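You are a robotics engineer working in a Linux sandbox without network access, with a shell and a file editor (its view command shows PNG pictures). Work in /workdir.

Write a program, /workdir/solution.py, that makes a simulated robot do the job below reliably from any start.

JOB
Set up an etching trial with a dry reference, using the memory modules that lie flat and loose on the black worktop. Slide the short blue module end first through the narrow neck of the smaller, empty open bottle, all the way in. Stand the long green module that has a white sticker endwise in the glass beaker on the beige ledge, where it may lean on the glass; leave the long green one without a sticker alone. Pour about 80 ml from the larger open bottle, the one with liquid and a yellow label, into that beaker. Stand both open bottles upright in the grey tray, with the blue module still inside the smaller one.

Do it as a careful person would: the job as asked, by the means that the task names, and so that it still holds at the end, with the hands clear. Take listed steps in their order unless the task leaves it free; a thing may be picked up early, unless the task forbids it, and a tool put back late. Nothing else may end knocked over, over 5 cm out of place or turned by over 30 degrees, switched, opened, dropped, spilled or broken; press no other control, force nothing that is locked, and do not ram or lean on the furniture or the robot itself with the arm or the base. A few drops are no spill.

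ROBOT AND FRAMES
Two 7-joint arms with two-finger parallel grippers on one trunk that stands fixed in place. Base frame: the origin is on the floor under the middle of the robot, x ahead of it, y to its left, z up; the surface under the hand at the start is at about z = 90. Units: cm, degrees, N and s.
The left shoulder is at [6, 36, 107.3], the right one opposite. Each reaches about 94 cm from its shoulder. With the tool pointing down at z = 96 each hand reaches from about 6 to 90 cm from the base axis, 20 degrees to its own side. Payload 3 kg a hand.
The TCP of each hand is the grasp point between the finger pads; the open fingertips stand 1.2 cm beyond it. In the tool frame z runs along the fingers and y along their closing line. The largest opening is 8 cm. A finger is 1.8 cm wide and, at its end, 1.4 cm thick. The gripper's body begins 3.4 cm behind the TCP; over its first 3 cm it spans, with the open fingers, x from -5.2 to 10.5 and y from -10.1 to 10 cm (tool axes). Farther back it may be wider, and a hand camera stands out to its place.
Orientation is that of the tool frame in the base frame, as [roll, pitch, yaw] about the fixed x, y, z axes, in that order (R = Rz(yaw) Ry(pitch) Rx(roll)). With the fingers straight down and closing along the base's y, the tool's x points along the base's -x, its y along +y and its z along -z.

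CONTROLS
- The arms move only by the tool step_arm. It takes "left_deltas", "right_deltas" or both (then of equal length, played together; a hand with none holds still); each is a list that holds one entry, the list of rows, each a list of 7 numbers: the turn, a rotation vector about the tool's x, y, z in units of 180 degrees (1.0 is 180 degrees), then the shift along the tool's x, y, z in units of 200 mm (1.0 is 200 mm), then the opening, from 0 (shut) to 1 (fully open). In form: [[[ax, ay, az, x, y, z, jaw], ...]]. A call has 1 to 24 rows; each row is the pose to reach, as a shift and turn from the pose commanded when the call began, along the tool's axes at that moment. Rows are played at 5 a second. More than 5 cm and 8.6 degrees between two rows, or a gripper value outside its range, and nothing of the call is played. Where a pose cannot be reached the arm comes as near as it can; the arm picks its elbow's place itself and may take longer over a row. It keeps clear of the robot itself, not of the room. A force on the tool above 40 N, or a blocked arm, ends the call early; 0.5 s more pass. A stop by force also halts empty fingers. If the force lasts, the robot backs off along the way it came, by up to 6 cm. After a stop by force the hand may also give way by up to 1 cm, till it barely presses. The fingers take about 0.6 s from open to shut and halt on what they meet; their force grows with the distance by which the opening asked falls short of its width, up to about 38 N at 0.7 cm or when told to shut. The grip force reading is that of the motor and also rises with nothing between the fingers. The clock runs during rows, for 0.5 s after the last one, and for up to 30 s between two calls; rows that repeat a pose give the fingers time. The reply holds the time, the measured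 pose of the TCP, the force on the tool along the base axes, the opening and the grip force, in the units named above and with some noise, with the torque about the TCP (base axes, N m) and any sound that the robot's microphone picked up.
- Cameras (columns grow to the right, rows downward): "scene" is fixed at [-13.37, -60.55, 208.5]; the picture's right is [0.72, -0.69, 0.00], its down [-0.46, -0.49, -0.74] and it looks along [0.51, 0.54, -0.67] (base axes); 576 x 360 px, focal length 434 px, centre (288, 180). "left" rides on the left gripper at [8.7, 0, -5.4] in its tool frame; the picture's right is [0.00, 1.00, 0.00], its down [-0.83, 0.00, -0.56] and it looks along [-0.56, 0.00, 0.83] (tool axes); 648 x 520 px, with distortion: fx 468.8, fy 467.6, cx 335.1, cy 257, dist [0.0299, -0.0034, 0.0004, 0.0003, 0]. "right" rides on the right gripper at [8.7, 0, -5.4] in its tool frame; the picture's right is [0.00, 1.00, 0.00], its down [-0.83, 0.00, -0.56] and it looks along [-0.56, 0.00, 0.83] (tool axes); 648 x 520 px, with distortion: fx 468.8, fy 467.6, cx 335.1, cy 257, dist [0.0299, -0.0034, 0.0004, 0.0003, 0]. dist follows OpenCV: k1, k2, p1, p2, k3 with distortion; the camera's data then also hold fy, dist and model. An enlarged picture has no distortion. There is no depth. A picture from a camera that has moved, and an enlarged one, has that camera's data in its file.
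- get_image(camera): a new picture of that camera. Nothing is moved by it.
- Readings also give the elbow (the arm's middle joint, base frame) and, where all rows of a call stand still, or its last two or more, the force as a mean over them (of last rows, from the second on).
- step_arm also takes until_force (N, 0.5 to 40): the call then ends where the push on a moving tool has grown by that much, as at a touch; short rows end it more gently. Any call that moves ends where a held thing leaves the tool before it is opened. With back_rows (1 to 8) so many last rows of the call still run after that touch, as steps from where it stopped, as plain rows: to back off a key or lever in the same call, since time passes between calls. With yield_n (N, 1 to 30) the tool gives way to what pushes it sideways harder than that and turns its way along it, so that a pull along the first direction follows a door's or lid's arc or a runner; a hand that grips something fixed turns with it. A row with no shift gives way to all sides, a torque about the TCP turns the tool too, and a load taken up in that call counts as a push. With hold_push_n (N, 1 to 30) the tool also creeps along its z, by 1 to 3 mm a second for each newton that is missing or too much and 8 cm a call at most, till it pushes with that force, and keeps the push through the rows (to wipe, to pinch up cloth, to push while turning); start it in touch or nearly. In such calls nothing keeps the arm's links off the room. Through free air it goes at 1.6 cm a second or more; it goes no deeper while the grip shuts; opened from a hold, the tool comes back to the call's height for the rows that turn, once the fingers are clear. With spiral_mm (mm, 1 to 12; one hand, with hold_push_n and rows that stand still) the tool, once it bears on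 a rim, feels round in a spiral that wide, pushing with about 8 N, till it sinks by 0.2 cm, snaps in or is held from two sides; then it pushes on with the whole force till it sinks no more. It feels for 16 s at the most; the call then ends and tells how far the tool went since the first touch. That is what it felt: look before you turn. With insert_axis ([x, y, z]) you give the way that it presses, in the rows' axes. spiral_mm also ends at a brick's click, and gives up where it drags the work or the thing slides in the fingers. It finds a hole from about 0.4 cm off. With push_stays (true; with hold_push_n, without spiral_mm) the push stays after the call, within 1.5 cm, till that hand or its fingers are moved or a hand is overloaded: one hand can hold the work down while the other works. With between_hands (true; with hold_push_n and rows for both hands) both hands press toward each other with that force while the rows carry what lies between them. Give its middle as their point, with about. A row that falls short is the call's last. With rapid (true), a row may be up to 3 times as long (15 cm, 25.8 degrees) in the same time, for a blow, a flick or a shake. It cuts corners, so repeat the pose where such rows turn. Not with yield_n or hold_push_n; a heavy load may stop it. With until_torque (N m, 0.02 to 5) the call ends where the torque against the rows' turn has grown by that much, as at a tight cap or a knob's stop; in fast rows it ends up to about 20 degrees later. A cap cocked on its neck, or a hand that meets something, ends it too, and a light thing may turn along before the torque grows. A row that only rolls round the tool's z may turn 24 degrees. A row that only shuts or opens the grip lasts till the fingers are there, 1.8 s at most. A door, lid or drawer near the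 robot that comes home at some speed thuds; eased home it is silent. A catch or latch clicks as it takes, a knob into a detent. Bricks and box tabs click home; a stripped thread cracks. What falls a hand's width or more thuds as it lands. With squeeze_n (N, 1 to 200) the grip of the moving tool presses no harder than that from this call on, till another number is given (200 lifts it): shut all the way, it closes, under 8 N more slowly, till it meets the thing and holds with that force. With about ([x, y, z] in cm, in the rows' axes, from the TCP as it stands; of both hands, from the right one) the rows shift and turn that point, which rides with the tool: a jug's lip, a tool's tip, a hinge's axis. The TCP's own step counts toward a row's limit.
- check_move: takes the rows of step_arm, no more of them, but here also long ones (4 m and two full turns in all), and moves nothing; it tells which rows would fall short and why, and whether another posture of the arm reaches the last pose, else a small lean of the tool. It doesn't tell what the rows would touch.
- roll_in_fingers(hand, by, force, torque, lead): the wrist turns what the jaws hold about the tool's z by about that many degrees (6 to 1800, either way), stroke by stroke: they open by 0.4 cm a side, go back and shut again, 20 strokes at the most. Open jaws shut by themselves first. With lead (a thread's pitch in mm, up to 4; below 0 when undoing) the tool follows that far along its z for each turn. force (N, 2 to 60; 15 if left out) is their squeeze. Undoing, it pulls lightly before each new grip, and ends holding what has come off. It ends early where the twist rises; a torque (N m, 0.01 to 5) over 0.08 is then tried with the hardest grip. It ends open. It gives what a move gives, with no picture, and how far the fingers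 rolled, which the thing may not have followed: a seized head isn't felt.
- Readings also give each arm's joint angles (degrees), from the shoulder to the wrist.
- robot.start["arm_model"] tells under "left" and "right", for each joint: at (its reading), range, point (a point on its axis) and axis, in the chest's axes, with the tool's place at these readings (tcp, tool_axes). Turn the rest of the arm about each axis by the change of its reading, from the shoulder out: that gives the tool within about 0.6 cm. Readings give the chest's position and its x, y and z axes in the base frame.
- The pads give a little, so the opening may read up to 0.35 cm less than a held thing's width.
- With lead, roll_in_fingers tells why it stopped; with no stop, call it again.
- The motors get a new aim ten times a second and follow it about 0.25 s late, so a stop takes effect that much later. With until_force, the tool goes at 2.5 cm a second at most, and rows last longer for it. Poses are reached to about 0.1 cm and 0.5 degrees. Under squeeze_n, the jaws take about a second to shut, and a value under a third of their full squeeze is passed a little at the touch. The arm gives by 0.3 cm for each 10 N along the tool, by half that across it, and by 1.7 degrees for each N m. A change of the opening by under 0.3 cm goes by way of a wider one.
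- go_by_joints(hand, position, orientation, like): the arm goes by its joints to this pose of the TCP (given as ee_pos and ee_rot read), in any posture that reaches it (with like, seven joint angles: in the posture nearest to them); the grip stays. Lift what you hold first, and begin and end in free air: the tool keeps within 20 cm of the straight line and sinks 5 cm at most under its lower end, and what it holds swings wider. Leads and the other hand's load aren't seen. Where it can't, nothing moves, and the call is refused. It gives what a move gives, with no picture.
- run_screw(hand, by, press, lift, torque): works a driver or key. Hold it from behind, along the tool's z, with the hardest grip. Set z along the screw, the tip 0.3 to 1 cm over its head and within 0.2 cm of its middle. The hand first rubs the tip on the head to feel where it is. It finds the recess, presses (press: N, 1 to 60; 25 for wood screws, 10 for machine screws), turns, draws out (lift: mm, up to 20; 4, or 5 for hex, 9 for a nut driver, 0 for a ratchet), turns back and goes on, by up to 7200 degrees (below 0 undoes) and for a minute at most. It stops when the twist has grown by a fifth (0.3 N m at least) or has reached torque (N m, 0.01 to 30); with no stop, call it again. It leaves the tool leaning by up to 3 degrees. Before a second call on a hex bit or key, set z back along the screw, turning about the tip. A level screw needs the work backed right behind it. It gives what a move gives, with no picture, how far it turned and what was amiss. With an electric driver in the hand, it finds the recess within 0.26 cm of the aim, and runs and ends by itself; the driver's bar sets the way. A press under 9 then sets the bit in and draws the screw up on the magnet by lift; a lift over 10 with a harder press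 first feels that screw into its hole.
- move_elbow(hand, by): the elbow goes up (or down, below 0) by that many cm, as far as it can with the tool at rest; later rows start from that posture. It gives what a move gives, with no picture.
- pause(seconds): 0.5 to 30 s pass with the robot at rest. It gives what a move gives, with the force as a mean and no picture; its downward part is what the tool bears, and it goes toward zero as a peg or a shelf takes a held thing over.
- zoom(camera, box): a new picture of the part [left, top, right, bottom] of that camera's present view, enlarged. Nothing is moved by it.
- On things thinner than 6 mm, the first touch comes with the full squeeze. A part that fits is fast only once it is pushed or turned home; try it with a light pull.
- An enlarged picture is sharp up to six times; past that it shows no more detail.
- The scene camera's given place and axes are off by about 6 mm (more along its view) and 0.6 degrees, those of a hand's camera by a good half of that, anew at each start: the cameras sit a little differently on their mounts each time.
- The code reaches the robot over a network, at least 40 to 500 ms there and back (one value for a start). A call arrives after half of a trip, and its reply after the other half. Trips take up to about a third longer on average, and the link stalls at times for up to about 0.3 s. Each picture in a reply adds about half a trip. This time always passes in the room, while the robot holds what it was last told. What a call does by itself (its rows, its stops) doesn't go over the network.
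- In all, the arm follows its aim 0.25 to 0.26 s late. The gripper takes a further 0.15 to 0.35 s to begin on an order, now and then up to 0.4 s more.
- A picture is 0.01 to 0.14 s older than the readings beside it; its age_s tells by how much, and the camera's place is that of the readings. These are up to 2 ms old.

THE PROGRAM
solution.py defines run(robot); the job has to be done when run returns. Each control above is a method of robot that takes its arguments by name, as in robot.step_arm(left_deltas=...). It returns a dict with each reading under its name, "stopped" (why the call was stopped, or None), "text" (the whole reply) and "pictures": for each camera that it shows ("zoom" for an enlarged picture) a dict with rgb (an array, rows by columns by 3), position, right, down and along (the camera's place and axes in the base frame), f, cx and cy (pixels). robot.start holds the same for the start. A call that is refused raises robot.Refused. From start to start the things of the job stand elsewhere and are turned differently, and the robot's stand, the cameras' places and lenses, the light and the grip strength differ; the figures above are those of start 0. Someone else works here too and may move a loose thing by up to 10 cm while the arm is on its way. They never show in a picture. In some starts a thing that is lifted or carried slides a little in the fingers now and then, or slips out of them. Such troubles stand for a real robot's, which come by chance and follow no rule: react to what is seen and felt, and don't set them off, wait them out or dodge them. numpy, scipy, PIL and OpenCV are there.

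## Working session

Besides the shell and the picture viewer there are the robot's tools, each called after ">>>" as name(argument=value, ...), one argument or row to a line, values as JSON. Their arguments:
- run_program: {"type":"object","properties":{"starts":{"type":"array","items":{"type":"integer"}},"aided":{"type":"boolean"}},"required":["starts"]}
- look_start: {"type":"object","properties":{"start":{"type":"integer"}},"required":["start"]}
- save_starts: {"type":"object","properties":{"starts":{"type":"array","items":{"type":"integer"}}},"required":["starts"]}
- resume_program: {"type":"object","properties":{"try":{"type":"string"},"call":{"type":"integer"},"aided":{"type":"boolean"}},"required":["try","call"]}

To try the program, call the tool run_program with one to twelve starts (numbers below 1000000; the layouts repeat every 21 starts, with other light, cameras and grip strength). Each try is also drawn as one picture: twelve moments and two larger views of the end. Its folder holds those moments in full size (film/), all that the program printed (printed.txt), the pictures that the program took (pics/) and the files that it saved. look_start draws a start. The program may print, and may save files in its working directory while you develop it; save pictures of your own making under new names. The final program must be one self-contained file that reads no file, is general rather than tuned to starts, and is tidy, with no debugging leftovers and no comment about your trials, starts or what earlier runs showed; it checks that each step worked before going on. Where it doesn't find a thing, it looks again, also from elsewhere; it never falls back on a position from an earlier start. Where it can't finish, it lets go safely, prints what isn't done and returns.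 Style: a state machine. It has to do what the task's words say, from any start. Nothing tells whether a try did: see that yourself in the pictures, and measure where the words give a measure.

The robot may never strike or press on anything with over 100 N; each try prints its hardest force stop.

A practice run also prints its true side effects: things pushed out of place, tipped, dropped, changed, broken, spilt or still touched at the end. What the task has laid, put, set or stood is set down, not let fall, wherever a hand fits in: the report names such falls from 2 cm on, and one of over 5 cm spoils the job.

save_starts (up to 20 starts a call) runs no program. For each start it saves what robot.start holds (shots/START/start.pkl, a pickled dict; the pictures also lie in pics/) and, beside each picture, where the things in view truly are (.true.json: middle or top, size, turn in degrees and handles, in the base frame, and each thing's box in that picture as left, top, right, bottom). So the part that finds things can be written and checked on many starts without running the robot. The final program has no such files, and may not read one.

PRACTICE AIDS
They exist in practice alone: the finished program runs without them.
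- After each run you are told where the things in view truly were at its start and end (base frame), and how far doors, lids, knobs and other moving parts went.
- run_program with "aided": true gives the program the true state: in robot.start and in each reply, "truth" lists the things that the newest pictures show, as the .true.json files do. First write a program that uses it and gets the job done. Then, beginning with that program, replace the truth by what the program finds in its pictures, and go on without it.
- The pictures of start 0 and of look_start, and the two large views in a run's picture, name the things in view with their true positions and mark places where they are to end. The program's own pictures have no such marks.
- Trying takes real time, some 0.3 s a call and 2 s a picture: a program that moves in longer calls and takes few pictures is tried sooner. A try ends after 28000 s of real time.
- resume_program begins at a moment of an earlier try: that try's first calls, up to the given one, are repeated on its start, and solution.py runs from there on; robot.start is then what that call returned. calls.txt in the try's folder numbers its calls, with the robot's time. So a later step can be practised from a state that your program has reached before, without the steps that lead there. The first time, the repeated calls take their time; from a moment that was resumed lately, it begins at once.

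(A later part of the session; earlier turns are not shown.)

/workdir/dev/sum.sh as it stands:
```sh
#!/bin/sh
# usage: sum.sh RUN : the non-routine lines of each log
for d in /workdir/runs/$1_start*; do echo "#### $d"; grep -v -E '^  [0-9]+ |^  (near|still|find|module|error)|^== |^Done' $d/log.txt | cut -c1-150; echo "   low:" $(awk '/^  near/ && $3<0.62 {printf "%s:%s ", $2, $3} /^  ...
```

>>> run_program(
  starts=[226,214,231,233,236,237,239,241,243,246,249,251],
  aided=true,
)

```text
start 226: the program ran to its end; ended at 537 s after 181 calls; force stops 0; side effects: none; picture: runs/023_start226/film.png
truly, at the start (base frame, cm): laptop memory module middle [68.6, -10.7, 90.5], turned 72.0 degrees; column stand middle [98.9, 16.9, 118.0], turned -90.0 degrees; memory module middle [70.1, -9.0, 90.2], turned -99.0 degrees; etchant bottle middle [45.9, 14.6, 96.8], turned 6.0 degrees; lab beaker middle [58.6, 14.3, 94.7], turned 153.0 degrees; laptop tray middle [40.7, -8.1, 91.6], turned -82.0 degrees; sample bottle middle [55.1, -27.3, 94.7], turned -105.0 degrees; pump plug middle [55.7, -52.7, 107.0], turned -90.0 degrees; bluish PTFE tubing middle [81.9, 21.5, 105.7]; white vent plug middle [80.8, 14.8, 103.4], turned -90.0 degrees; luer collar middle [84.6, 19.6, 108.0], turned -150.0 degrees; white vent plug middle [80.0, 19.9, 101.4], turned -90.0 degrees; luer socket middle [85.1, 18.7, 108.1], turned -150.0 degrees; bluish PTFE tubing middle [82.9, 11.7, 105.7]; luer socket middle [84.5, 9.4, 107.0], turned -145.0 degrees; thick silicone tubing middle [82.7, 2.4, 108.7]
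truly, at the end (base frame, cm): laptop memory module middle [41.6, -12.4, 94.2], turned -131.0 degrees; sample bottle top [41.4, -12.6, 90.8], turned -105.0 degrees; column stand middle [98.9, 16.9, 118.0], turned -90.0 degrees; memory module middle [59.1, 14.0, 96.2], turned -27.0 degrees; beaker top [58.4, 14.4, 90.4], turned 153.0 degrees; etchant bottle middle [40.3, -4.2, 97.2], turned -9.0 degrees; lab beaker middle [58.6, 14.3, 94.7], turned 153.0 degrees; laptop tray middle [40.7, -8.1, 91.6], turned -82.0 degrees; sample bottle middle [41.4, -12.6, 95.1], turned -105.0 degrees; pump plug middle [55.7, -52.7, 107.0], turned -90.0 degrees
truly, parts that move: pump speed dial turns from 0 (shut) to 270 (open) degrees: 129.6 at the start, 129.6 to 129.6 on the way, 129.6 at the end; white tube clamp turns from 0 (shut) to 60 (open) degrees: -0 at the start, -0 to -0 on the way, -0 at the end; pump rotor turns from 0 (shut) to 360 (open) degrees: -0 at the start, -0 to -0 on the way, -0 at the end; tube clamp catch slides from 0 (shut) to 5 (open) mm: -0 at the start, -0 to -0 on the way, -0 at the end; pump power switch turns from -14 (shut) to 14 (open) degrees: 14 at the start, 14 to 14 on the way, 14 at the end

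start 214: the program ran to its end; ended at 677 s after 207 calls; force stops 0; side effects: none; picture: runs/023_start214/film.png
truly, at the start (base frame, cm): laptop memory module middle [58.6, -20.7, 90.5], turned 72.0 degrees; sample bottle top [42.4, -19.4, 90.4], turned 66.0 degrees; column stand middle [88.9, 6.9, 118.0], turned -90.0 degrees; memory module middle [60.1, -19.0, 90.2], turned -99.0 degrees; beaker top [48.5, 6.5, 90.4], turned -59.0 degrees; etchant bottle middle [27.7, 16.7, 96.8], turned 82.0 degrees; lab beaker middle [48.4, 6.7, 94.7], turned -59.0 degrees; laptop tray middle [29.6, -10.0, 91.6], turned -84.0 degrees; sample bottle middle [42.4, -19.4, 94.7], turned 66.0 degrees; luer socket middle [75.7, -24.1, 110.2], turned -86.0 degrees; luer collar middle [75.6, -24.6, 109.2], turned -86.0 degrees; thin PTFE tubing middle [74.5, -16.9, 115.4]; pump speed dial middle [79.1, -25.5, 108.0], turned to 129.6 degrees (shut 0.0, open 270.0); bluish PTFE tubing middle [71.9, 11.5, 105.7]; thick silicone tubing middle [74.6, -28.0, 102.3]; luer collar middle [74.6, 9.6, 108.0], turned -150.0 degrees
truly, at the end (base frame, cm): laptop memory module middle [30.3, -14.4, 94.2], turned 104.0 degrees; sample bottle top [30.1, -14.1, 90.8], turned 66.0 degrees; column stand middle [88.9, 6.9, 118.0], turned -90.0 degrees; memory module middle [49.3, 6.5, 96.3], turned 1.0 degrees; beaker top [48.5, 6.5, 90.4], turned -59.0 degrees; etchant bottle middle [29.4, -6.0, 97.2], turned 17.0 degrees; lab beaker middle [48.4, 6.7, 94.7], turned -59.0 degrees; laptop tray middle [29.6, -10.0, 91.6], turned -84.0 degrees; sample bottle middle [30.1, -14.1, 95.1], turned 66.0 degrees; pump plug middle [45.7, -62.7, 107.0], turned -90.0 degrees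; pump speed dial middle [79.1, -25.5, 108.0], turned to 129.6 degrees (shut 0.0, open 270.0)
truly, parts that move: pump speed dial turns from 0 (shut) to 270 (open) degrees: 129.6 at the start, 129.6 to 129.6 on the way, 129.6 at the end; pump power switch turns from -14 (shut) to 14 (open) degrees: 14 at the start, 14 to 14 on the way, 14 at the end; max key slides from 0 (shut) to 2 (open) mm: -0 at the start, -0 to -0 on the way, -0 at the end; white tube clamp turns from 0 (shut) to 60 (open) degrees: -0 at the start, -0 to -0 on the way, -0 at the end; tube clamp catch slides from 0 (shut) to 5 (open) mm: -0 at the start, -0 to -0 on the way, -0 at the end; pump rotor turns from 0 (shut) to 360 (open) degrees: -0 at the start, -0 to -0 on the way, -0 at the end

start 231: the program ran to its end; ended at 1227 s after 275 calls; force stops 0; side effects: none; picture: runs/023_start231/film.png
truly, at the start (base frame, cm): laptop memory module middle [68.6, -5.7, 90.5], turned 72.0 degrees; sample bottle top [60.2, -25.4, 90.4], turned -2.0 degrees; column stand middle [98.9, 21.9, 118.0], turned -90.0 degrees; memory module middle [70.1, -4.0, 90.2], turned -99.0 degrees; beaker top [58.4, 2.9, 90.4], turned -142.0 degrees; etchant bottle middle [48.7, 22.3, 96.8], turned 178.0 degrees; lab beaker middle [58.5, 3.0, 94.7], turned -142.0 degrees; laptop tray middle [39.4, -18.2, 91.6], turned 82.0 degrees; sample bottle middle [60.2, -25.4, 94.7], turned -2.0 degrees; luer socket middle [82.1, 5.3, 114.5], turned -91.0 degrees; luer collar middle [82.1, 5.5, 113.6], turned -91.0 degrees; thick silicone tubing middle [82.7, 7.4, 108.7]; bluish PTFE tubing middle [82.9, 16.7, 105.7]; white vent plug middle [80.8, 19.8, 103.4], turned -90.0 degrees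; bluish PTFE tubing middle [81.9, 26.5, 105.7]; thin PTFE tubing middle [89.6, 16.3, 116.0]
truly, at the end (base frame, cm): sample bottle top [60.2, -25.4, 90.4], turned -2.0 degrees; column stand middle [98.9, 21.9, 118.0], turned -90.0 degrees; memory module middle [59.2, 2.8, 96.3], turned -13.0 degrees; beaker top [58.4, 2.9, 90.4], turned -142.0 degrees; etchant bottle middle [51.9, 7.3, 96.8], turned 150.0 degrees; lab beaker middle [58.5, 3.0, 94.7], turned -142.0 degrees; laptop tray middle [39.4, -18.2, 91.6], turned 82.0 degrees; sample bottle middle [60.2, -25.4, 94.7], turned -2.0 degrees; blue ported cap middle [81.6, 19.2, 97.6], turned -90.0 degrees; blue ported cap middle [81.3, 25.0, 96.6], turned -90.0 degrees; luer collar middle [85.4, 11.2, 107.8], turned -145.0 degrees; thick silicone tubing middle [82.7, 7.4, 108.7]; thin PTFE tubing middle [89.6, 16.3, 116.0]; memory module middle [73.8, 24.1, 93.3], turned -116.0 degrees; luer collar middle [81.8, 6.0, 105.6], turned -84.0 degrees; luer socket middle [81.3, 5.8, 104.8], turned -84.0 degrees
truly, parts that move: pump speed dial turns from 0 (shut) to 270 (open) degrees: 129.6 at the start, 129.6 to 129.6 on the way, 129.6 at the end; white tube clamp turns from 0 (shut) to 60 (open) degrees: -0 at the start, -0 to -0 on the way, -0 at the end; pump rotor turns from 0 (shut) to 360 (open) degrees: -0 at the start, -0 to -0 on the way, -0 at the end; tube clamp catch slides from 0 (shut) to 5 (open) mm: -0 at the start, -0 to -0 on the way, -0 at the end; pump power switch turns from -14 (shut) to 14 (open) degrees: 14 at the start, 14 to 14 on the way, 14 at the end

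start 233: the program ran to its end; ended at 705 s after 209 calls; force stops 0; side effects: none; picture: runs/023_start233/film.png
truly, at the start (base frame, cm): laptop memory module middle [58.6, -10.7, 90.5], turned 72.0 degrees; sample bottle top [46.9, -25.5, 90.4], turned 133.0 degrees; column stand middle [88.9, 16.9, 118.0], turned -90.0 degrees; memory module middle [60.1, -9.0, 90.2], turned -99.0 degrees; etchant bottle middle [27.1, 19.3, 96.8], turned 92.0 degrees; lab beaker middle [40.1, 12.0, 94.7], turned -53.0 degrees; laptop tray middle [29.4, -22.8, 91.6], turned 60.0 degrees; sample bottle middle [46.9, -25.5, 94.7], turned 133.0 degrees; thin PTFE tubing middle [79.6, 11.3, 116.0]; bluish PTFE tubing middle [72.9, 11.7, 105.7]; thick silicone tubing middle [72.7, 2.4, 108.7]; luer collar middle [74.6, 19.6, 108.0], turned -150.0 degrees; luer socket middle [74.5, 9.4, 107.0], turned -145.0 degrees; luer socket middle [75.1, 18.7, 108.1], turned -150.0 degrees; white vent plug middle [70.8, 14.8, 103.4], turned -90.0 degrees; bluish PTFE tubing middle [71.9, 21.5, 105.7]
truly, at the end (base frame, cm): laptop memory module middle [31.5, -18.3, 94.2], turned 82.0 degrees; sample bottle top [31.3, -18.5, 90.8], turned 133.0 degrees; column stand middle [88.9, 16.9, 118.0], turned -90.0 degrees; memory module middle [40.7, 11.4, 96.3], turned -45.0 degrees; beaker top [40.2, 11.9, 90.4], turned -53.0 degrees; etchant bottle middle [27.3, -25.9, 97.2], turned -121.0 degrees; lab beaker middle [40.1, 12.0, 94.7], turned -53.0 degrees; laptop tray middle [29.4, -22.8, 91.6], turned 60.0 degrees; sample bottle middle [31.3, -18.5, 95.1], turned 133.0 degrees; pump plug middle [45.7, -52.7, 107.0], turned -90.0 degrees; pump speed dial middle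 [79.1, -15.5, 108.0], turned to 129.6 degrees (shut 0.0, open 270.0)
truly, parts that move: pump speed dial turns from 0 (shut) to 270 (open) degrees: 129.6 at the start, 129.6 to 129.6 on the way, 129.6 at the end; pump power switch turns from -14 (shut) to 14 (open) degrees: 14 at the start, 14 to 14 on the way, 14 at the end; max key slides from 0 (shut) to 2 (open) mm: -0 at the start, -0 to -0 on the way, -0 at the end; white tube clamp turns from 0 (shut) to 60 (open) degrees: -0 at the start, -0 to -0 on the way, -0 at the end; tube clamp catch slides from 0 (shut) to 5 (open) mm: -0 at the start, -0 to -0 on the way, -0 at the end

start 236: the program ran to its end; ended at 537 s after 194 calls; force stops 0; side effects: none; picture: runs/023_start236/film.png
truly, at the start (base frame, cm): laptop memory module middle [63.6, -0.7, 90.5], turned 72.0 degrees; sample bottle top [37.8, -15.8, 90.4], turned -35.0 degrees; column stand middle [93.9, 26.9, 118.0], turned -90.0 degrees; memory module middle [65.1, 1.0, 90.2], turned -99.0 degrees; beaker top [49.9, 7.6, 90.4], turned -131.0 degrees; etchant bottle middle [39.5, 36.6, 96.8], turned -114.0 degrees; lab beaker middle [50.0, 7.7, 94.7], turned -131.0 degrees; laptop tray middle [35.2, 15.9, 91.6], turned -86.0 degrees; sample bottle middle [37.8, -15.8, 94.7], turned -35.0 degrees; luer socket middle [80.7, -4.1, 110.2], turned -86.0 degrees; luer collar middle [80.6, -4.7, 109.2], turned -86.0 degrees; pump plug middle [50.7, -42.7, 107.0], turned -90.0 degrees; pump speed dial middle [84.1, -5.5, 108.0], turned to 129.6 degrees (shut 0.0, open 270.0); thick silicone tubing middle [79.6, -8.0, 102.3]; pump power switch middle [83.5, -5.7, 104.7], turned to 14.0 degrees (shut -14.0, open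 14.0); bluish PTFE tubing middle [76.9, 31.5, 105.7]
truly, at the end (base frame, cm): laptop memory module middle [35.4, 11.8, 94.2], turned -105.0 degrees; sample bottle top [35.3, 11.4, 90.8], turned -36.0 degrees; column stand middle [93.9, 26.9, 118.0], turned -90.0 degrees; memory module middle [50.7, 7.5, 96.3], turned -10.0 degrees; beaker top [49.9, 7.6, 90.4], turned -131.0 degrees; etchant bottle middle [34.9, 19.9, 97.2], turned 168.0 degrees; lab beaker middle [50.0, 7.7, 94.7], turned -131.0 degrees; laptop tray middle [35.2, 15.9, 91.6], turned -86.0 degrees; sample bottle middle [35.3, 11.4, 95.1], turned -36.0 degrees; thin PTFE tubing middle [84.6, 21.3, 116.0]; luer collar middle [80.4, 16.1, 107.8], turned -145.0 degrees; pump plug middle [50.7, -42.7, 107.0], turned -90.0 degrees; blue ported cap middle [76.7, 24.1, 97.6], turned -90.0 degrees; blue ported cap middle [76.4, 30.0, 96.6], turned -90.0 degrees; thin PTFE tubing middle [88.8, 27.0, 117.0]; memory module middle [68.8, 29.0, 93.3], turned -116.0 degrees
truly, parts that move: pump speed dial turns from 0 (shut) to 270 (open) degrees: 129.6 at the start, 129.6 to 129.6 on the way, 129.6 at the end; pump power switch turns from -14 (shut) to 14 (open) degrees: 14 at the start, 14 to 14 on the way, 14 at the end; white tube clamp turns from 0 (shut) to 60 (open) degrees: -0 at the start, -0 to -0 on the way, -0 at the end; tube clamp catch slides from 0 (shut) to 5 (open) mm: -0 at the start, -0 to -0 on the way, -0 at the end; pump rotor turns from 0 (shut) to 360 (open) degrees: -0 at the start, -0 to -0 on the way, -0 at the end

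start 237: the program ran to its end; ended at 490 s after 171 calls; force stops 0; side effects: none; picture: runs/023_start237/film.png
truly, at the start (base frame, cm): laptop memory module middle [78.6, -10.7, 90.5], turned 72.0 degrees; sample bottle top [51.9, -38.9, 90.4], turned -86.0 degrees; column stand middle [108.9, 16.9, 118.0], turned -90.0 degrees; memory module middle [80.1, -9.0, 90.2], turned -99.0 degrees; beaker top [63.4, 24.9, 90.4], turned -58.0 degrees; etchant bottle middle [51.5, 22.7, 96.8], turned -79.0 degrees; lab beaker middle [63.3, 25.0, 94.7], turned -58.0 degrees; laptop tray middle [60.8, -4.7, 91.6], turned -165.0 degrees; sample bottle middle [51.9, -38.9, 94.7], turned -86.0 degrees; bluish PTFE tubing middle [91.9, 21.5, 105.7]; pump plug middle [65.7, -52.7, 107.0], turned -90.0 degrees; white vent plug middle [90.0, 20.0, 101.4], turned -90.0 degrees; luer collar middle [94.6, 19.6, 108.0], turned -150.0 degrees; white vent plug middle [90.8, 14.8, 103.4], turned -90.0 degrees; luer socket middle [95.1, 18.7, 108.1], turned -150.0 degrees; memory module middle [83.8, 19.1, 93.3], turned -116.0 degrees
truly, at the end (base frame, cm): laptop memory module middle [56.5, -5.5, 94.2], turned -90.0 degrees; sample bottle top [56.5, -5.8, 90.8], turned -117.0 degrees; column stand middle [108.9, 16.9, 118.0], turned -90.0 degrees; memory module middle [64.6, 25.8, 96.7], turned 44.0 degrees; beaker top [63.4, 24.9, 90.4], turned -57.0 degrees; etchant bottle middle [64.4, -3.8, 97.2], turned -79.0 degrees; lab beaker middle [63.3, 25.0, 94.7], turned -57.0 degrees; laptop tray middle [60.8, -4.7, 91.6], turned -165.0 degrees; sample bottle middle [56.5, -5.8, 95.1], turned -117.0 degrees; pump plug middle [65.7, -52.7, 107.0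], turned -90.0 degrees
truly, parts that move: pump speed dial turns from 0 (shut) to 270 (open) degrees: 129.6 at the start, 129.6 to 129.6 on the way, 129.6 at the end; white tube clamp turns from 0 (shut) to 60 (open) degrees: -0 at the start, -0 to -0 on the way, -0 at the end; pump rotor turns from 0 (shut) to 360 (open) degrees: -0 at the start, -0 to -0 on the way, -0 at the end; tube clamp catch slides from 0 (shut) to 5 (open) mm: -0 at the start, -0 to -0 on the way, -0 at the end

start 239: the program ran to its end; ended at 631 s after 203 calls; force stops 0; side effects: none; picture: runs/023_start239/film.png
truly, at the start (base frame, cm): laptop memory module middle [63.6, -0.7, 90.5], turned 72.0 degrees; sample bottle top [44.9, -19.2, 90.4], turned 54.0 degrees; column stand middle [93.9, 26.9, 118.0], turned -90.0 degrees; memory module middle [65.1, 1.0, 90.2], turned -99.0 degrees; beaker top [51.7, 2.7, 90.4], turned -80.0 degrees; etchant bottle middle [37.7, 37.9, 96.8], turned -134.0 degrees; lab beaker middle [51.7, 2.9, 94.7], turned -80.0 degrees; laptop tray middle [36.0, 9.3, 91.6], turned -85.0 degrees; sample bottle middle [44.9, -19.2, 94.7], turned 54.0 degrees; bluish PTFE tubing middle [76.9, 31.5, 105.7]; white vent plug middle [75.8, 24.8, 103.4], turned -90.0 degrees; luer collar middle [79.6, 29.6, 108.0], turned -150.0 degrees; bluish PTFE tubing middle [77.9, 21.7, 105.7]; luer socket middle [80.1, 28.7, 108.1], turned -150.0 degrees; white vent plug middle [75.0, 30.0, 101.4], turned -90.0 degrees; luer socket middle [79.5, 19.4, 107.0], turned -145.0 degrees
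truly, at the end (base frame, cm): laptop memory module middle [36.2, 4.2, 94.2], turned 91.0 degrees; sample bottle top [36.2, 4.5, 90.8], turned 54.0 degrees; column stand middle [93.9, 26.9, 118.0], turned -90.0 degrees; memory module middle [52.4, 2.5, 96.3], turned -17.0 degrees; beaker top [51.7, 2.7, 90.4], turned -80.0 degrees; etchant bottle middle [35.9, 13.2, 97.2], turned 178.0 degrees; lab beaker middle [51.7, 2.9, 94.7], turned -80.0 degrees; laptop tray middle [36.0, 9.3, 91.6], turned -85.0 degrees; sample bottle middle [36.2, 4.5, 95.1], turned 54.0 degrees; thin PTFE tubing middle [84.6, 21.3, 116.0]; luer collar middle [80.4, 16.2, 107.8], turned -145.0 degrees; blue ported cap middle [76.6, 24.2, 97.6], turned -90.0 degrees; pump plug middle [50.7, -42.7, 107.0], turned -90.0 degrees; thin PTFE tubing middle [88.8, 27.1, 117.0]; blue ported cap middle [76.3, 30.0, 96.6], turned -90.0 degrees; memory module middle [68.8, 29.1, 93.3], turned -116.0 degrees
truly, parts that move: pump speed dial turns from 0 (shut) to 270 (open) degrees: 129.6 at the start, 129.6 to 129.6 on the way, 129.6 at the end; white tube clamp turns from 0 (shut) to 60 (open) degrees: -0 at the start, -0 to -0 on the way, -0 at the end; tube clamp catch slides from 0 (shut) to 5 (open) mm: -0 at the start, -0 to -0 on the way, -0 at the end; pump rotor turns from 0 (shut) to 360 (open) degrees: -0 at the start, -0 to -0 on the way, -0 at the end; pump power switch turns from -14 (shut) to 14 (open) degrees: 14 at the start, 14 to 14 on the way, 14 at the end; max key slides from 0 (shut) to 2 (open) mm: -0 at the start, -0 to -0 on the way, -0 at the end

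start 241: the program ran to its end; ended at 545 s after 185 calls; force stops 0; side effects: none; picture: runs/023_start241/film.png
truly, at the start (base frame, cm): laptop memory module middle [63.6, -0.7, 90.5], turned 72.0 degrees; sample bottle top [44.4, -27.0, 90.4], turned 55.0 degrees; column stand middle [93.9, 26.9, 118.0], turned -90.0 degrees; memory module middle [65.1, 1.0, 90.2], turned -99.0 degrees; etchant bottle middle [44.7, 35.2, 96.8], turned 97.0 degrees; lab beaker middle [36.1, 21.1, 94.7], turned 122.0 degrees; laptop tray middle [34.9, 0.3, 91.6], turned 79.0 degrees; sample bottle middle [44.4, -27.0, 94.7], turned 55.0 degrees; luer collar middle [80.6, -4.7, 109.2], turned -86.0 degrees; luer socket middle [80.7, -4.1, 110.2], turned -86.0 degrees; bluish PTFE tubing middle [76.9, 31.5, 105.7]; luer collar middle [79.6, 29.6, 108.0], turned -150.0 degrees; thick silicone tubing middle [79.6, -8.0, 102.3]; luer socket middle [80.1, 28.7, 108.1], turned -150.0 degrees; white vent plug middle [75.8, 24.8, 103.4], turned -90.0 degrees; pump speed dial middle [84.1, -5.5, 108.0], turned to 129.6 degrees (shut 0.0, open 270.0)
truly, at the end (base frame, cm): laptop memory module middle [33.9, -4.5, 94.2], turned 75.0 degrees; column stand middle [93.9, 26.9, 118.0], turned -90.0 degrees; memory module middle [37.6, 21.7, 96.8], turned 14.0 degrees; beaker top [36.0, 21.3, 90.4], turned 122.0 degrees; etchant bottle middle [35.9, 4.3, 97.2], turned 51.0 degrees; lab beaker middle [36.1, 21.2, 94.7], turned 122.0 degrees; laptop tray middle [34.9, 0.3, 91.6], turned 79.0 degrees; sample bottle middle [34.0, -4.2, 95.1], turned 40.0 degrees; thin PTFE tubing middle [84.6, 21.3, 116.0]; blue ported cap middle [76.7, 24.1, 97.6], turned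 -90.0 degrees; pump plug middle [50.7, -42.7, 107.0], turned -90.0 degrees; blue ported cap middle [76.4, 30.0, 96.6], turned -90.0 degrees; thin PTFE tubing middle [88.8, 27.0, 117.0]; memory module middle [68.8, 29.0, 93.3], turned -116.0 degrees
truly, parts that move: pump speed dial turns from 0 (shut) to 270 (open) degrees: 129.6 at the start, 129.6 to 129.6 on the way, 129.6 at the end; white tube clamp turns from 0 (shut) to 60 (open) degrees: -0 at the start, -0 to -0 on the way, -0 at the end; pump rotor turns from 0 (shut) to 360 (open) degrees: -0 at the start, -0 to -0 on the way, -0 at the end; tube clamp catch slides from 0 (shut) to 5 (open) mm: -0 at the start, -0 to -0 on the way, -0 at the end

start 243: the program ran to its end; ended at 618 s after 202 calls; force stops 0; side effects: none; picture: runs/023_start243/film.png
truly, at the start (base frame, cm): laptop memory module middle [58.6, -5.7, 90.5], turned 72.0 degrees; sample bottle top [38.7, -33.6, 90.4], turned -20.0 degrees; column stand middle [88.9, 21.9, 118.0], turned -90.0 degrees; memory module middle [60.1, -4.0, 90.2], turned -99.0 degrees; etchant bottle middle [35.8, 27.8, 96.8], turned -157.0 degrees; lab beaker middle [32.1, 16.7, 94.7], turned -114.0 degrees; laptop tray middle [30.2, -3.5, 91.6], turned -107.0 degrees; sample bottle middle [38.7, -33.6, 94.7], turned -20.0 degrees; pump plug middle [45.7, -47.7, 107.0], turned -90.0 degrees; luer socket middle [72.1, 5.3, 114.5], turned -91.0 degrees; luer collar middle [72.1, 5.5, 113.6], turned -91.0 degrees; thick silicone tubing middle [72.7, 7.4, 108.7]; thin PTFE tubing middle [74.5, -1.9, 115.4]; thick silicone tubing middle [74.6, -13.0, 102.3]; thin PTFE tubing middle [79.6, 16.3, 116.0]; pump speed dial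 middle [79.1, -10.5, 108.0], turned to 129.6 degrees (shut 0.0, open 270.0)
truly, at the end (base frame, cm): laptop memory module middle [28.7, -8.3, 94.2], turned 133.0 degrees; sample bottle top [28.6, -8.1, 90.8], turned 25.0 degrees; column stand middle [88.9, 21.9, 118.0], turned -90.0 degrees; memory module middle [32.9, 15.6, 96.6], turned -45.0 degrees; beaker top [32.0, 16.5, 90.4], turned -114.0 degrees; etchant bottle middle [31.4, 0.4, 97.2], turned 174.0 degrees; lab beaker middle [32.1, 16.7, 94.7], turned -114.0 degrees; laptop tray middle [30.2, -3.5, 91.6], turned -107.0 degrees; sample bottle middle [28.6, -8.1, 95.1], turned 25.0 degrees; pump plug middle [45.7, -47.7, 107.0], turned -90.0 degrees; thin PTFE tubing middle [79.6, 16.3, 116.0]; luer collar middle [75.4, 11.2, 107.8], turned -145.0 degrees; blue ported cap middle [71.6, 19.2, 97.6], turned -90.0 degrees; blue ported cap middle [71.3, 25.0, 96.6], turned -90.0 degrees; thin PTFE tubing middle [83.8, 22.1, 117.0]; memory module middle [63.8, 24.1, 93.3], turned -116.0 degrees
truly, parts that move: pump speed dial turns from 0 (shut) to 270 (open) degrees: 129.6 at the start, 129.6 to 129.6 on the way, 129.6 at the end; white tube clamp turns from 0 (shut) to 60 (open) degrees: -0 at the start, -0 to -0 on the way, -0 at the end; pump rotor turns from 0 (shut) to 360 (open) degrees: -0 at the start, -0 to -0 on the way, -0 at the end; tube clamp catch slides from 0 (shut) to 5 (open) mm: -0 at the start, -0 to -0 on the way, -0 at the end

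start 246: the program ran to its end; ended at 650 s after 197 calls; force stops 0; side effects: none; picture: runs/023_start246/film.png
truly, at the start (base frame, cm): laptop memory module middle [63.6, -10.7, 90.5], turned 72.0 degrees; sample bottle top [44.5, -31.9, 90.4], turned -33.0 degrees; column stand middle [93.9, 16.9, 118.0], turned -90.0 degrees; memory module middle [65.1, -9.0, 90.2], turned -99.0 degrees; beaker top [48.0, -6.0, 90.4], turned -124.0 degrees; etchant bottle middle [52.7, 19.5, 96.8], turned 113.0 degrees; lab beaker middle [48.1, -5.9, 94.7], turned -124.0 degrees; laptop tray middle [33.5, -15.9, 91.6], turned 82.0 degrees; sample bottle middle [44.5, -31.9, 94.7], turned -33.0 degrees; luer socket middle [77.1, 0.3, 114.5], turned -91.0 degrees; luer collar middle [77.1, 0.5, 113.6], turned -91.0 degrees; thick silicone tubing middle [77.7, 2.4, 108.7]; thin PTFE tubing middle [79.5, -6.9, 115.4]; luer collar middle [76.8, 1.0, 105.6], turned -84.0 degrees; pump plug middle [50.7, -52.7, 107.0], turned -90.0 degrees; luer socket middle [76.3, 0.8, 104.8], turned -84.0 degrees
truly, at the end (base frame, cm): laptop memory module middle [32.5, -20.2, 94.2], turned -4.0 degrees; sample bottle top [32.7, -20.3, 90.8], turned -34.0 degrees; column stand middle [93.9, 16.9, 118.0], turned -90.0 degrees; memory module middle [48.8, -6.1, 96.3], turned -5.0 degrees; beaker top [48.0, -6.0, 90.4], turned -124.0 degrees; etchant bottle middle [33.7, -12.1, 97.2], turned 102.0 degrees; lab beaker middle [48.1, -5.9, 94.7], turned -124.0 degrees; laptop tray middle [33.5, -15.9, 91.6], turned 82.0 degrees; sample bottle middle [32.7, -20.3, 95.1], turned -34.0 degrees; pump plug middle [50.7, -52.7, 107.0], turned -90.0 degrees; pump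 speed dial middle [84.1, -15.5, 108.0], turned to 129.6 degrees (shut 0.0, open 270.0)
truly, parts that move: pump speed dial turns from 0 (shut) to 270 (open) degrees: 129.6 at the start, 129.6 to 129.6 on the way, 129.6 at the end; white tube clamp turns from 0 (shut) to 60 (open) degrees: -0 at the start, -0 to -0 on the way, -0 at the end; tube clamp catch slides from 0 (shut) to 5 (open) mm: -0 at the start, -0 to -0 on the way, -0 at the end; pump power switch turns from -14 (shut) to 14 (open) degrees: 14 at the start, 14 to 14 on the way, 14 at the end; max key slides from 0 (shut) to 2 (open) mm: -0 at the start, -0 to -0 on the way, -0 at the end

start 249: the program ran to its end; ended at 574 s after 193 calls; force stops 0; side effects: none; picture: runs/023_start249/film.png
truly, at the start (base frame, cm): laptop memory module middle [63.6, -5.7, 90.5], turned 72.0 degrees; sample bottle top [51.2, -16.2, 90.4], turned -167.0 degrees; column stand middle [93.9, 21.9, 118.0], turned -90.0 degrees; memory module middle [65.1, -4.0, 90.2], turned -99.0 degrees; beaker top [53.6, 3.9, 90.4], turned 136.0 degrees; etchant bottle middle [37.0, 26.2, 96.8], turned 10.0 degrees; lab beaker middle [53.7, 3.8, 94.7], turned 136.0 degrees; laptop tray middle [33.6, -12.0, 91.6], turned -83.0 degrees; sample bottle middle [51.2, -16.2, 94.7], turned -167.0 degrees; pump plug middle [50.7, -47.7, 107.0], turned -90.0 degrees; luer socket middle [77.1, 5.2, 114.5], turned -91.0 degrees; luer collar middle [77.1, 5.5, 113.6], turned -91.0 degrees; luer socket middle [80.7, -9.1, 110.2], turned -86.0 degrees; luer collar middle [80.6, -9.7, 109.2], turned -86.0 degrees; thin PTFE tubing middle [79.5, -1.9, 115.4]; thin PTFE tubing middle [84.6, 16.3, 116.0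]
truly, at the end (base frame, cm): laptop memory module middle [34.1, -16.1, 94.2], turned -75.0 degrees; sample bottle top [34.2, -16.4, 90.8], turned -167.0 degrees; column stand middle [93.9, 21.9, 118.0], turned -90.0 degrees; memory module middle [54.0, 3.2, 96.3], turned -70.0 degrees; beaker top [53.6, 3.9, 90.4], turned 136.0 degrees; etchant bottle middle [33.0, -8.4, 97.2], turned -80.0 degrees; lab beaker middle [53.7, 3.8, 94.7], turned 136.0 degrees; laptop tray middle [33.6, -12.0, 91.6], turned -83.0 degrees; sample bottle middle [34.2, -16.4, 95.1], turned -167.0 degrees; pump plug middle [50.7, -47.7, 107.0], turned -90.0 degrees; thin PTFE tubing middle [84.6, 16.3, 116.0]; luer collar middle [80.4, 11.1, 107.8], turned -145.0 degrees; blue ported cap middle [76.7, 19.1, 97.6], turned -90.0 degrees; thin PTFE tubing middle [88.8, 22.0, 117.0]; blue ported cap middle [76.4, 25.0, 96.6], turned -90.0 degrees; memory module middle [68.8, 24.0, 93.3], turned -116.0 degrees
truly, parts that move: pump speed dial turns from 0 (shut) to 270 (open) degrees: 129.6 at the start, 129.6 to 129.6 on the way, 129.6 at the end; white tube clamp turns from 0 (shut) to 60 (open) degrees: -0 at the start, -0 to -0 on the way, -0 at the end; pump power switch turns from -14 (shut) to 14 (open) degrees: 14 at the start, 14 to 14 on the way, 14 at the end

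start 251: the program ran to its end; ended at 672 s after 206 calls; force stops 0; side effects: none; picture: runs/023_start251/film.png
truly, at the start (base frame, cm): laptop memory module middle [58.6, -10.7, 90.5], turned 72.0 degrees; column stand middle [88.9, 16.9, 118.0], turned -90.0 degrees; memory module middle [60.1, -9.0, 90.2], turned -99.0 degrees; etchant bottle middle [27.1, 28.7, 96.8], turned 129.0 degrees; lab beaker middle [46.0, 8.8, 94.7], turned 147.0 degrees; laptop tray middle [29.5, -1.7, 91.6], turned -98.0 degrees; sample bottle middle [42.4, -30.0, 94.7], turned 13.0 degrees; thin PTFE tubing middle [79.6, 11.3, 116.0]; luer collar middle [74.6, 19.6, 108.0], turned -150.0 degrees; luer socket middle [75.1, 18.7, 108.1], turned -150.0 degrees; bluish PTFE tubing middle [71.9, 21.5, 105.7]; thin PTFE tubing middle [83.8, 17.0, 117.0]; luer socket middle [72.1, 0.2, 114.5], turned -91.0 degrees; luer collar middle [72.1, 0.5, 113.6], turned -91.0 degrees; bluish PTFE tubing middle [72.9, 11.7, 105.7]; white vent plug middle [70.8, 14.8, 103.4], turned -90.0 degrees
truly, at the end (base frame, cm): laptop memory module middle [29.0, -6.6, 94.2], turned 107.0 degrees; sample bottle top [28.9, -6.3, 90.8], turned 28.0 degrees; column stand middle [88.9, 16.9, 118.0], turned -90.0 degrees; memory module middle [46.7, 8.9, 96.3], turned 5.0 degrees; beaker top [45.8, 8.9, 90.4], turned 147.0 degrees; etchant bottle middle [29.7, 1.6, 97.2], turned -166.0 degrees; lab beaker middle [46.0, 8.8, 94.7], turned 147.0 degrees; laptop tray middle [29.5, -1.7, 91.6], turned -98.0 degrees; sample bottle middle [28.9, -6.3, 95.1], turned 28.0 degrees; pump plug middle [45.7, -52.7, 107.0], turned -90.0 degrees
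truly, parts that move: pump speed dial turns from 0 (shut) to 270 (open) degrees: 129.6 at the start, 129.6 to 129.6 on the way, 129.6 at the end; white tube clamp turns from 0 (shut) to 60 (open) degrees: -0 at the start, -0 to -0 on the way, -0 at the end; tube clamp catch slides from 0 (shut) to 5 (open) mm: -0 at the start, -0 to -0 on the way, -0 at the end; pump rotor turns from 0 (shut) to 360 (open) degrees: -0 at the start, -0 to -0 on the way, -0 at the end; pump power switch turns from -14 (shut) to 14 (open) degrees: 14 at the start, 14 to 14 on the way, 14 at the end; max key slides from 0 (shut) to 2 (open) mm: -0 at the start, -0 to -0 on the way, -0 at the end; zero key slides from 0 (shut) to 2 (open) mm: -0 at the start, -0 to -0 on the way, -0 at the end
```

```bash
cd /workdir; dev/sum.sh 023
```

```text
#### /workdir/runs/023_start214
At 86.5 degrees 43 ml have been poured.
At 90.7 degrees 70 ml have been poured.
At 91.9 degrees 78 ml have been poured.
STOW: the tray is not where it was
The job is done.
END real 2415
   low: module:0.77 tray:0.47
#### /workdir/runs/023_start226
At 86.5 degrees 46 ml have been poured.
At 90.4 degrees 72 ml have been poured.
At 91.3 degrees 76 ml have been poured.
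The job is done.
END real 1963
   low:
#### /workdir/runs/023_start231
At 86.5 degrees -347 ml have been poured.
At 91.7 degrees -354 ml have been poured.
At 96.8 degrees -343 ml have been poured.
POUR: the right arm stopped: stopped in row 10 (right hand): the held thing left the tool; the commanded pose is now the measured one
At 86.5 degrees -314 ml have been poured.
At 91.7 degrees -271 ml have been poured.
At 96.8 degrees -245 ml have been poured.
POUR: only -245 ml came out
At 86.5 degrees -242 ml have been poured.
At 91.7 degrees -234 ml have been poured.
At 96.8 degrees -236 ml have been poured.
POUR: only -236 ml came out
At 86.5 degrees -242 ml have been poured.
At 91.7 degrees -239 ml have been poured.
At 96.8 degrees -236 ml have been poured.
POUR: only -236 ml came out
At 86.5 degrees -235 ml have been poured.
At 91.7 degrees -234 ml have been poured.
At 96.8 degrees -239 ml have been poured.
POUR: only -239 ml came out
At 86.5 degrees -233 ml have been poured.
At 91.7 degrees -237 ml have been poured.
At 96.8 degrees -234 ml have been poured.
POUR: only -234 ml came out
Not done: 80 ml into the beaker; the large bottle into the tray; the small bottle into the tray
END real 4091
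   low: beaker:0.59
#### /workdir/runs/023_start233
  POSTURE [ 17. -41.  25. 104. -35.  46.  80.] [ -4. -49.  32. 106.  -9.  41.  64.]
At 86.5 degrees 49 ml have been poured.
At 90.0 degrees 66 ml have been poured.
At 91.6 degrees 78 ml have been poured.
The job is done.
END real 2424
   low: neck:0.58 neck:0.53 neck:0.54 neck:0.59 module:0.75
#### /workdir/runs/023_start236
At 86.5 degrees 43 ml have been poured.
At 90.7 degrees 85 ml have been poured.
The job is done.
END real 2117
   low:
#### /workdir/runs/023_start237
At 86.5 degrees 48 ml have been poured.
At 90.2 degrees 74 ml have been poured.
The job is done.
END real 1855
   low:
#### /workdir/runs/023_start239
At 86.5 degrees 0 ml have been poured.
At 91.7 degrees 40 ml have been poured.
At 96.3 degrees 76 ml have been poured.
The job is done.
END real 2244
   low:
#### /workdir/runs/023_start241
At 86.5 degrees 38 ml have been poured.
At 91.3 degrees 78 ml have been poured.
The job is done.
END real 1937
   low: module:0.84
#### /workdir/runs/023_start243
At 86.5 degrees 43 ml have been poured.
At 90.8 degrees 80 ml have been poured.
The job is done.
END real 2108
   low: module:0.81
#### /workdir/runs/023_start246
At 86.5 degrees 34 ml have been poured.
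At 91.7 degrees 88 ml have been poured.
STOW: the tray is not where it was
The job is done.
END real 2323
   low: module:0.83 tray:0.33
#### /workdir/runs/023_start249
At 86.5 degrees 45 ml have been poured.
At 90.5 degrees 81 ml have been poured.
The job is done.
END real 2122
   low: neck:0.60 neck:0.58 module:0.63
#### /workdir/runs/023_start251
At 86.5 degrees 23 ml have been poured.
At 91.7 degrees 72 ml have been poured.
At 92.6 degrees 77 ml have been poured.
The job is done.
END real 2451
   low: module:0.75 module:0.61 tray:0.59 tray:0.60 tray:0.53
```

```bash
cd /workdir; awk '/== pick_bottle/{c++} c==1' runs/023_start231/log.txt | grep -v go_b | cut -c1-200 | sed 's/ q \[.*//' | head -48; for s in 239 251 236; do echo; grep pause runs/023_start$s/log.txt | cut -c1-120; done
```

```text
== pick_bottle real 562
  103 step r  t 246.3  [46.06, 21.44, 108.58] F [-0.9, -0.3, -0.3] open 7.96
  104 get_image right
  near etchant 0.87 [0.12 0.13 0.02]
  105 step r  t 248.3  [48.03, 22.06, 106.76] F [-0.1, 1.0, -0.1] open 7.96
  106 get_image right
  near etchant 0.97 [ 0.01  0.   -0.02]
  107 step r {'until_force': 4} t 253.8  [48.07, 22.11, 96.89] F [0.0, 0.6, 0.0] open 7.96
  108 step r  t 255.4  [48.08, 22.12, 96.89] F [0.0, 0.3, 0.3] open 7.17
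  109 step r  t 258.0  [48.15, 22.1, 98.93] F [-0.2, 0.5, 0.2] open 7.1
== pour real 677
  110 pause {'seconds': 30} t 288.6 L [0.01, -0.01, -0.04] 8.0 R [-0.02, -0.02, 0.02] 7.1 real 82.2
  111 pause {'seconds': 30} t 319.2 L [0.02, -0.01, 0.0] 8.0 R [0.02, -0.05, 0.08] 7.1 real 85.2
  113 zoom left
  near beaker 0.73 [ 0.34 -0.12  0.03]
  114 step r  t 326.4  [48.24, 12.57, 99.59] F [-0.4, -0.4, -3.2] open 6.98
  115 zoom left
  near beaker 0.74 [0.02 0.04 0.03]
  116 step r  t 329.5  [48.0, 3.29, 99.61] F [-0.1, -0.5, -3.9] open 6.98
  117 zoom left
  near beaker 0.74 [0.01 0.01 0.03]
  118 step r  t 335.3  [50.15, 3.29, 103.03] F [-0.2, -0.6, -3.9] open 6.91
  119 zoom left
  near beaker 0.75 [0.02 0.03 0.04]
  120 step r  t 338.7  [51.03, 3.28, 104.6] F [0.5, -0.7, -2.5] open 6.91
  121 pause {'seconds': 5} t 344.3 L [0.07, 0.0, -0.02] 8.0 R [0.02, -0.02, -3.5] 6.91 real 15.0
  122 pause {'seconds': 30} t 374.9 L [-0.02, -0.01, -0.01] 8.0 R [-0.03, -0.01, -3.35] 6.91 real 75.3
At 86.5 degrees -347 ml have been poured.
  123 zoom left
  near beaker 0.76 [0.03 0.03 0.04]
  124 step r  t 376.9  [51.26, 3.39, 105.17] F [-0.3, 0.7, -3.3] open 6.9
  125 pause {'seconds': 5} t 382.5 L [0.04, 0.1, 0.02] 8.0 R [-0.03, 0.0, -3.38] 6.9 real 26.8
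  126 pause {'seconds': 30} t 413.1 L [-0.05, 0.04, -0.04] 8.0 R [0.01, -0.04, -3.42] 6.9 real 84.5
At 91.7 degrees -354 ml have been poured.
  127 zoom left
  near beaker 0.72 [0.03 0.05 0.03]
  128 step r  t 415.3  [51.6, 3.41, 105.92] F [-0.3, -0.7, -2.2] open 6.9
  129 pause {'seconds': 5} t 420.9 L [-0.06, 0.05, -0.01] 8.0 R [0.01, 0.05, -3.39] 6.9 real 31.1
  130 pause {'seconds': 30} t 451.4 L [0.01, -0.01, 0.0] 8.0 R [-0.03, 0.02, -3.31] 6.89 real 72.3
At 96.8 degrees -343 ml have been poured.
  131 step r  t 454.9  [48.89, 3.34, 102.13] F [0.4, 0.0, -2.9] open 6.83
  132 step r  t 457.4 STOP stopped in row 10 (right hand): the held thing left the tool; the commanded pose is now the measured one [47.96, 3.58, 101.39] F [-1.7, -2.1, 9.8] open 4.64
POUR: the right arm stopped: stopped in row 10 (right hand): the held thing left the tool; the commanded pose is now the measured one
== recover real 1323
  133 step r {'until_force': 2.5} t 458.5 STOP stopped in row 2 (right hand): the force on the tool changed by as much as was asked; the commanded pose now lies on the row's line, as far along as the 
  134 step r  t 460.1  [47.97, 3.59, 101.39] F [-0.4, -0.3, -0.2] open 8.01
  135 step r  t 461.5  [47.99, 3.45, 107.37] F [0.9, 1.4, -0.5] open 8.01
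== survey real 1332

  114 pause {'seconds': 30} t 298.2 L [0.0, 0.01, -3.34] 7.06 R [-0.03, 0.01, -0.01] 4.63 real 86.3
  115 pause {'seconds': 30} t 328.9 L [0.0, 0.0, -3.4] 7.05 R [0.0, 0.01, 0.01] 4.63 real 86.3
  132 pause {'seconds': 5} t 371.2 L [-0.08, 0.1, -3.41] 7.01 R [-0.01, 0.17, -0.12] 4.63 real 24.9
  133 pause {'seconds': 30} t 401.9 L [0.01, 0.06, -3.37] 7.01 R [0.02, -0.02, 0.04] 4.63 real 93.3
  136 pause {'seconds': 5} t 409.9 L [0.01, 0.01, -3.06] 7.01 R [-0.07, -0.06, 0.1] 4.63 real 116.5
  137 pause {'seconds': 30} t 440.6 L [0.04, -0.05, -2.98] 7.01 R [-0.04, -0.02, 0.02] 4.63 real 191.7
  140 pause {'seconds': 5} t 448.6 L [-0.09, -0.04, -2.7] 7.01 R [0.07, -0.04, 0.04] 4.63 real 84.0
  141 pause {'seconds': 30} t 479.3 L [0.01, 0.01, -2.63] 7.01 R [-0.05, -0.03, 0.0] 4.63 real 100.6

  122 pause {'seconds': 30} t 338.3 L [0.04, 0.04, -3.36] 7.16 R [0.05, -0.03, 0.04] 4.64 real 81.8
  123 pause {'seconds': 30} t 369.1 L [-0.02, -0.03, -3.37] 7.15 R [-0.01, -0.01, 0.02] 4.64 real 92.1
  136 pause {'seconds': 5} t 407.2 L [0.02, 0.12, -3.21] 7.15 R [-0.01, 0.06, -0.01] 4.64 real 102.4
  137 pause {'seconds': 30} t 438.0 L [0.06, 0.02, -3.14] 7.15 R [-0.01, -0.06, -0.06] 4.64 real 198.8
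  140 pause {'seconds': 5} t 446.2 L [0.02, 0.05, -2.79] 7.12 R [-0.03, 0.14, -0.06] 4.64 real 81.7
  141 pause {'seconds': 30} t 477.1 L [0.06, -0.01, -2.66] 7.12 R [0.04, 0.01, 0.0] 4.64 real 115.0
  144 pause {'seconds': 5} t 484.8 L [-0.03, 0.12, -2.63] 7.12 R [0.09, 0.03, 0.02] 4.64 real 60.0
  145 pause {'seconds': 30} t 515.6 L [0.01, -0.02, -2.61] 7.12 R [0.01, 0.05, 0.06] 4.64 real 86.4

  115 pause {'seconds': 30} t 277.0 L [0.0, 0.06, -3.41] 7.11 R [-0.03, -0.02, -0.05] 4.64 real 79.0
  116 pause {'seconds': 30} t 307.6 L [-0.01, 0.03, -3.4] 7.11 R [-0.01, 0.0, 0.0] 4.64 real 84.7
  130 pause {'seconds': 5} t 343.8 L [-0.07, 0.03, -3.06] 7.07 R [-0.02, -0.14, -0.02] 4.64 real 147.3
  131 pause {'seconds': 30} t 374.3 L [0.01, 0.01, -2.98] 7.07 R [-0.03, 0.02, 0.0] 4.64 real 148.3
  134 pause {'seconds': 5} t 381.6 L [0.01, -0.01, -2.64] 7.07 R [0.04, 0.03, 0.05] 4.64 real 91.1
  135 pause {'seconds': 30} t 412.2 L [-0.05, 0.0, -2.57] 7.07 R [-0.01, 0.0, 0.01] 4.64 real 105.3
```

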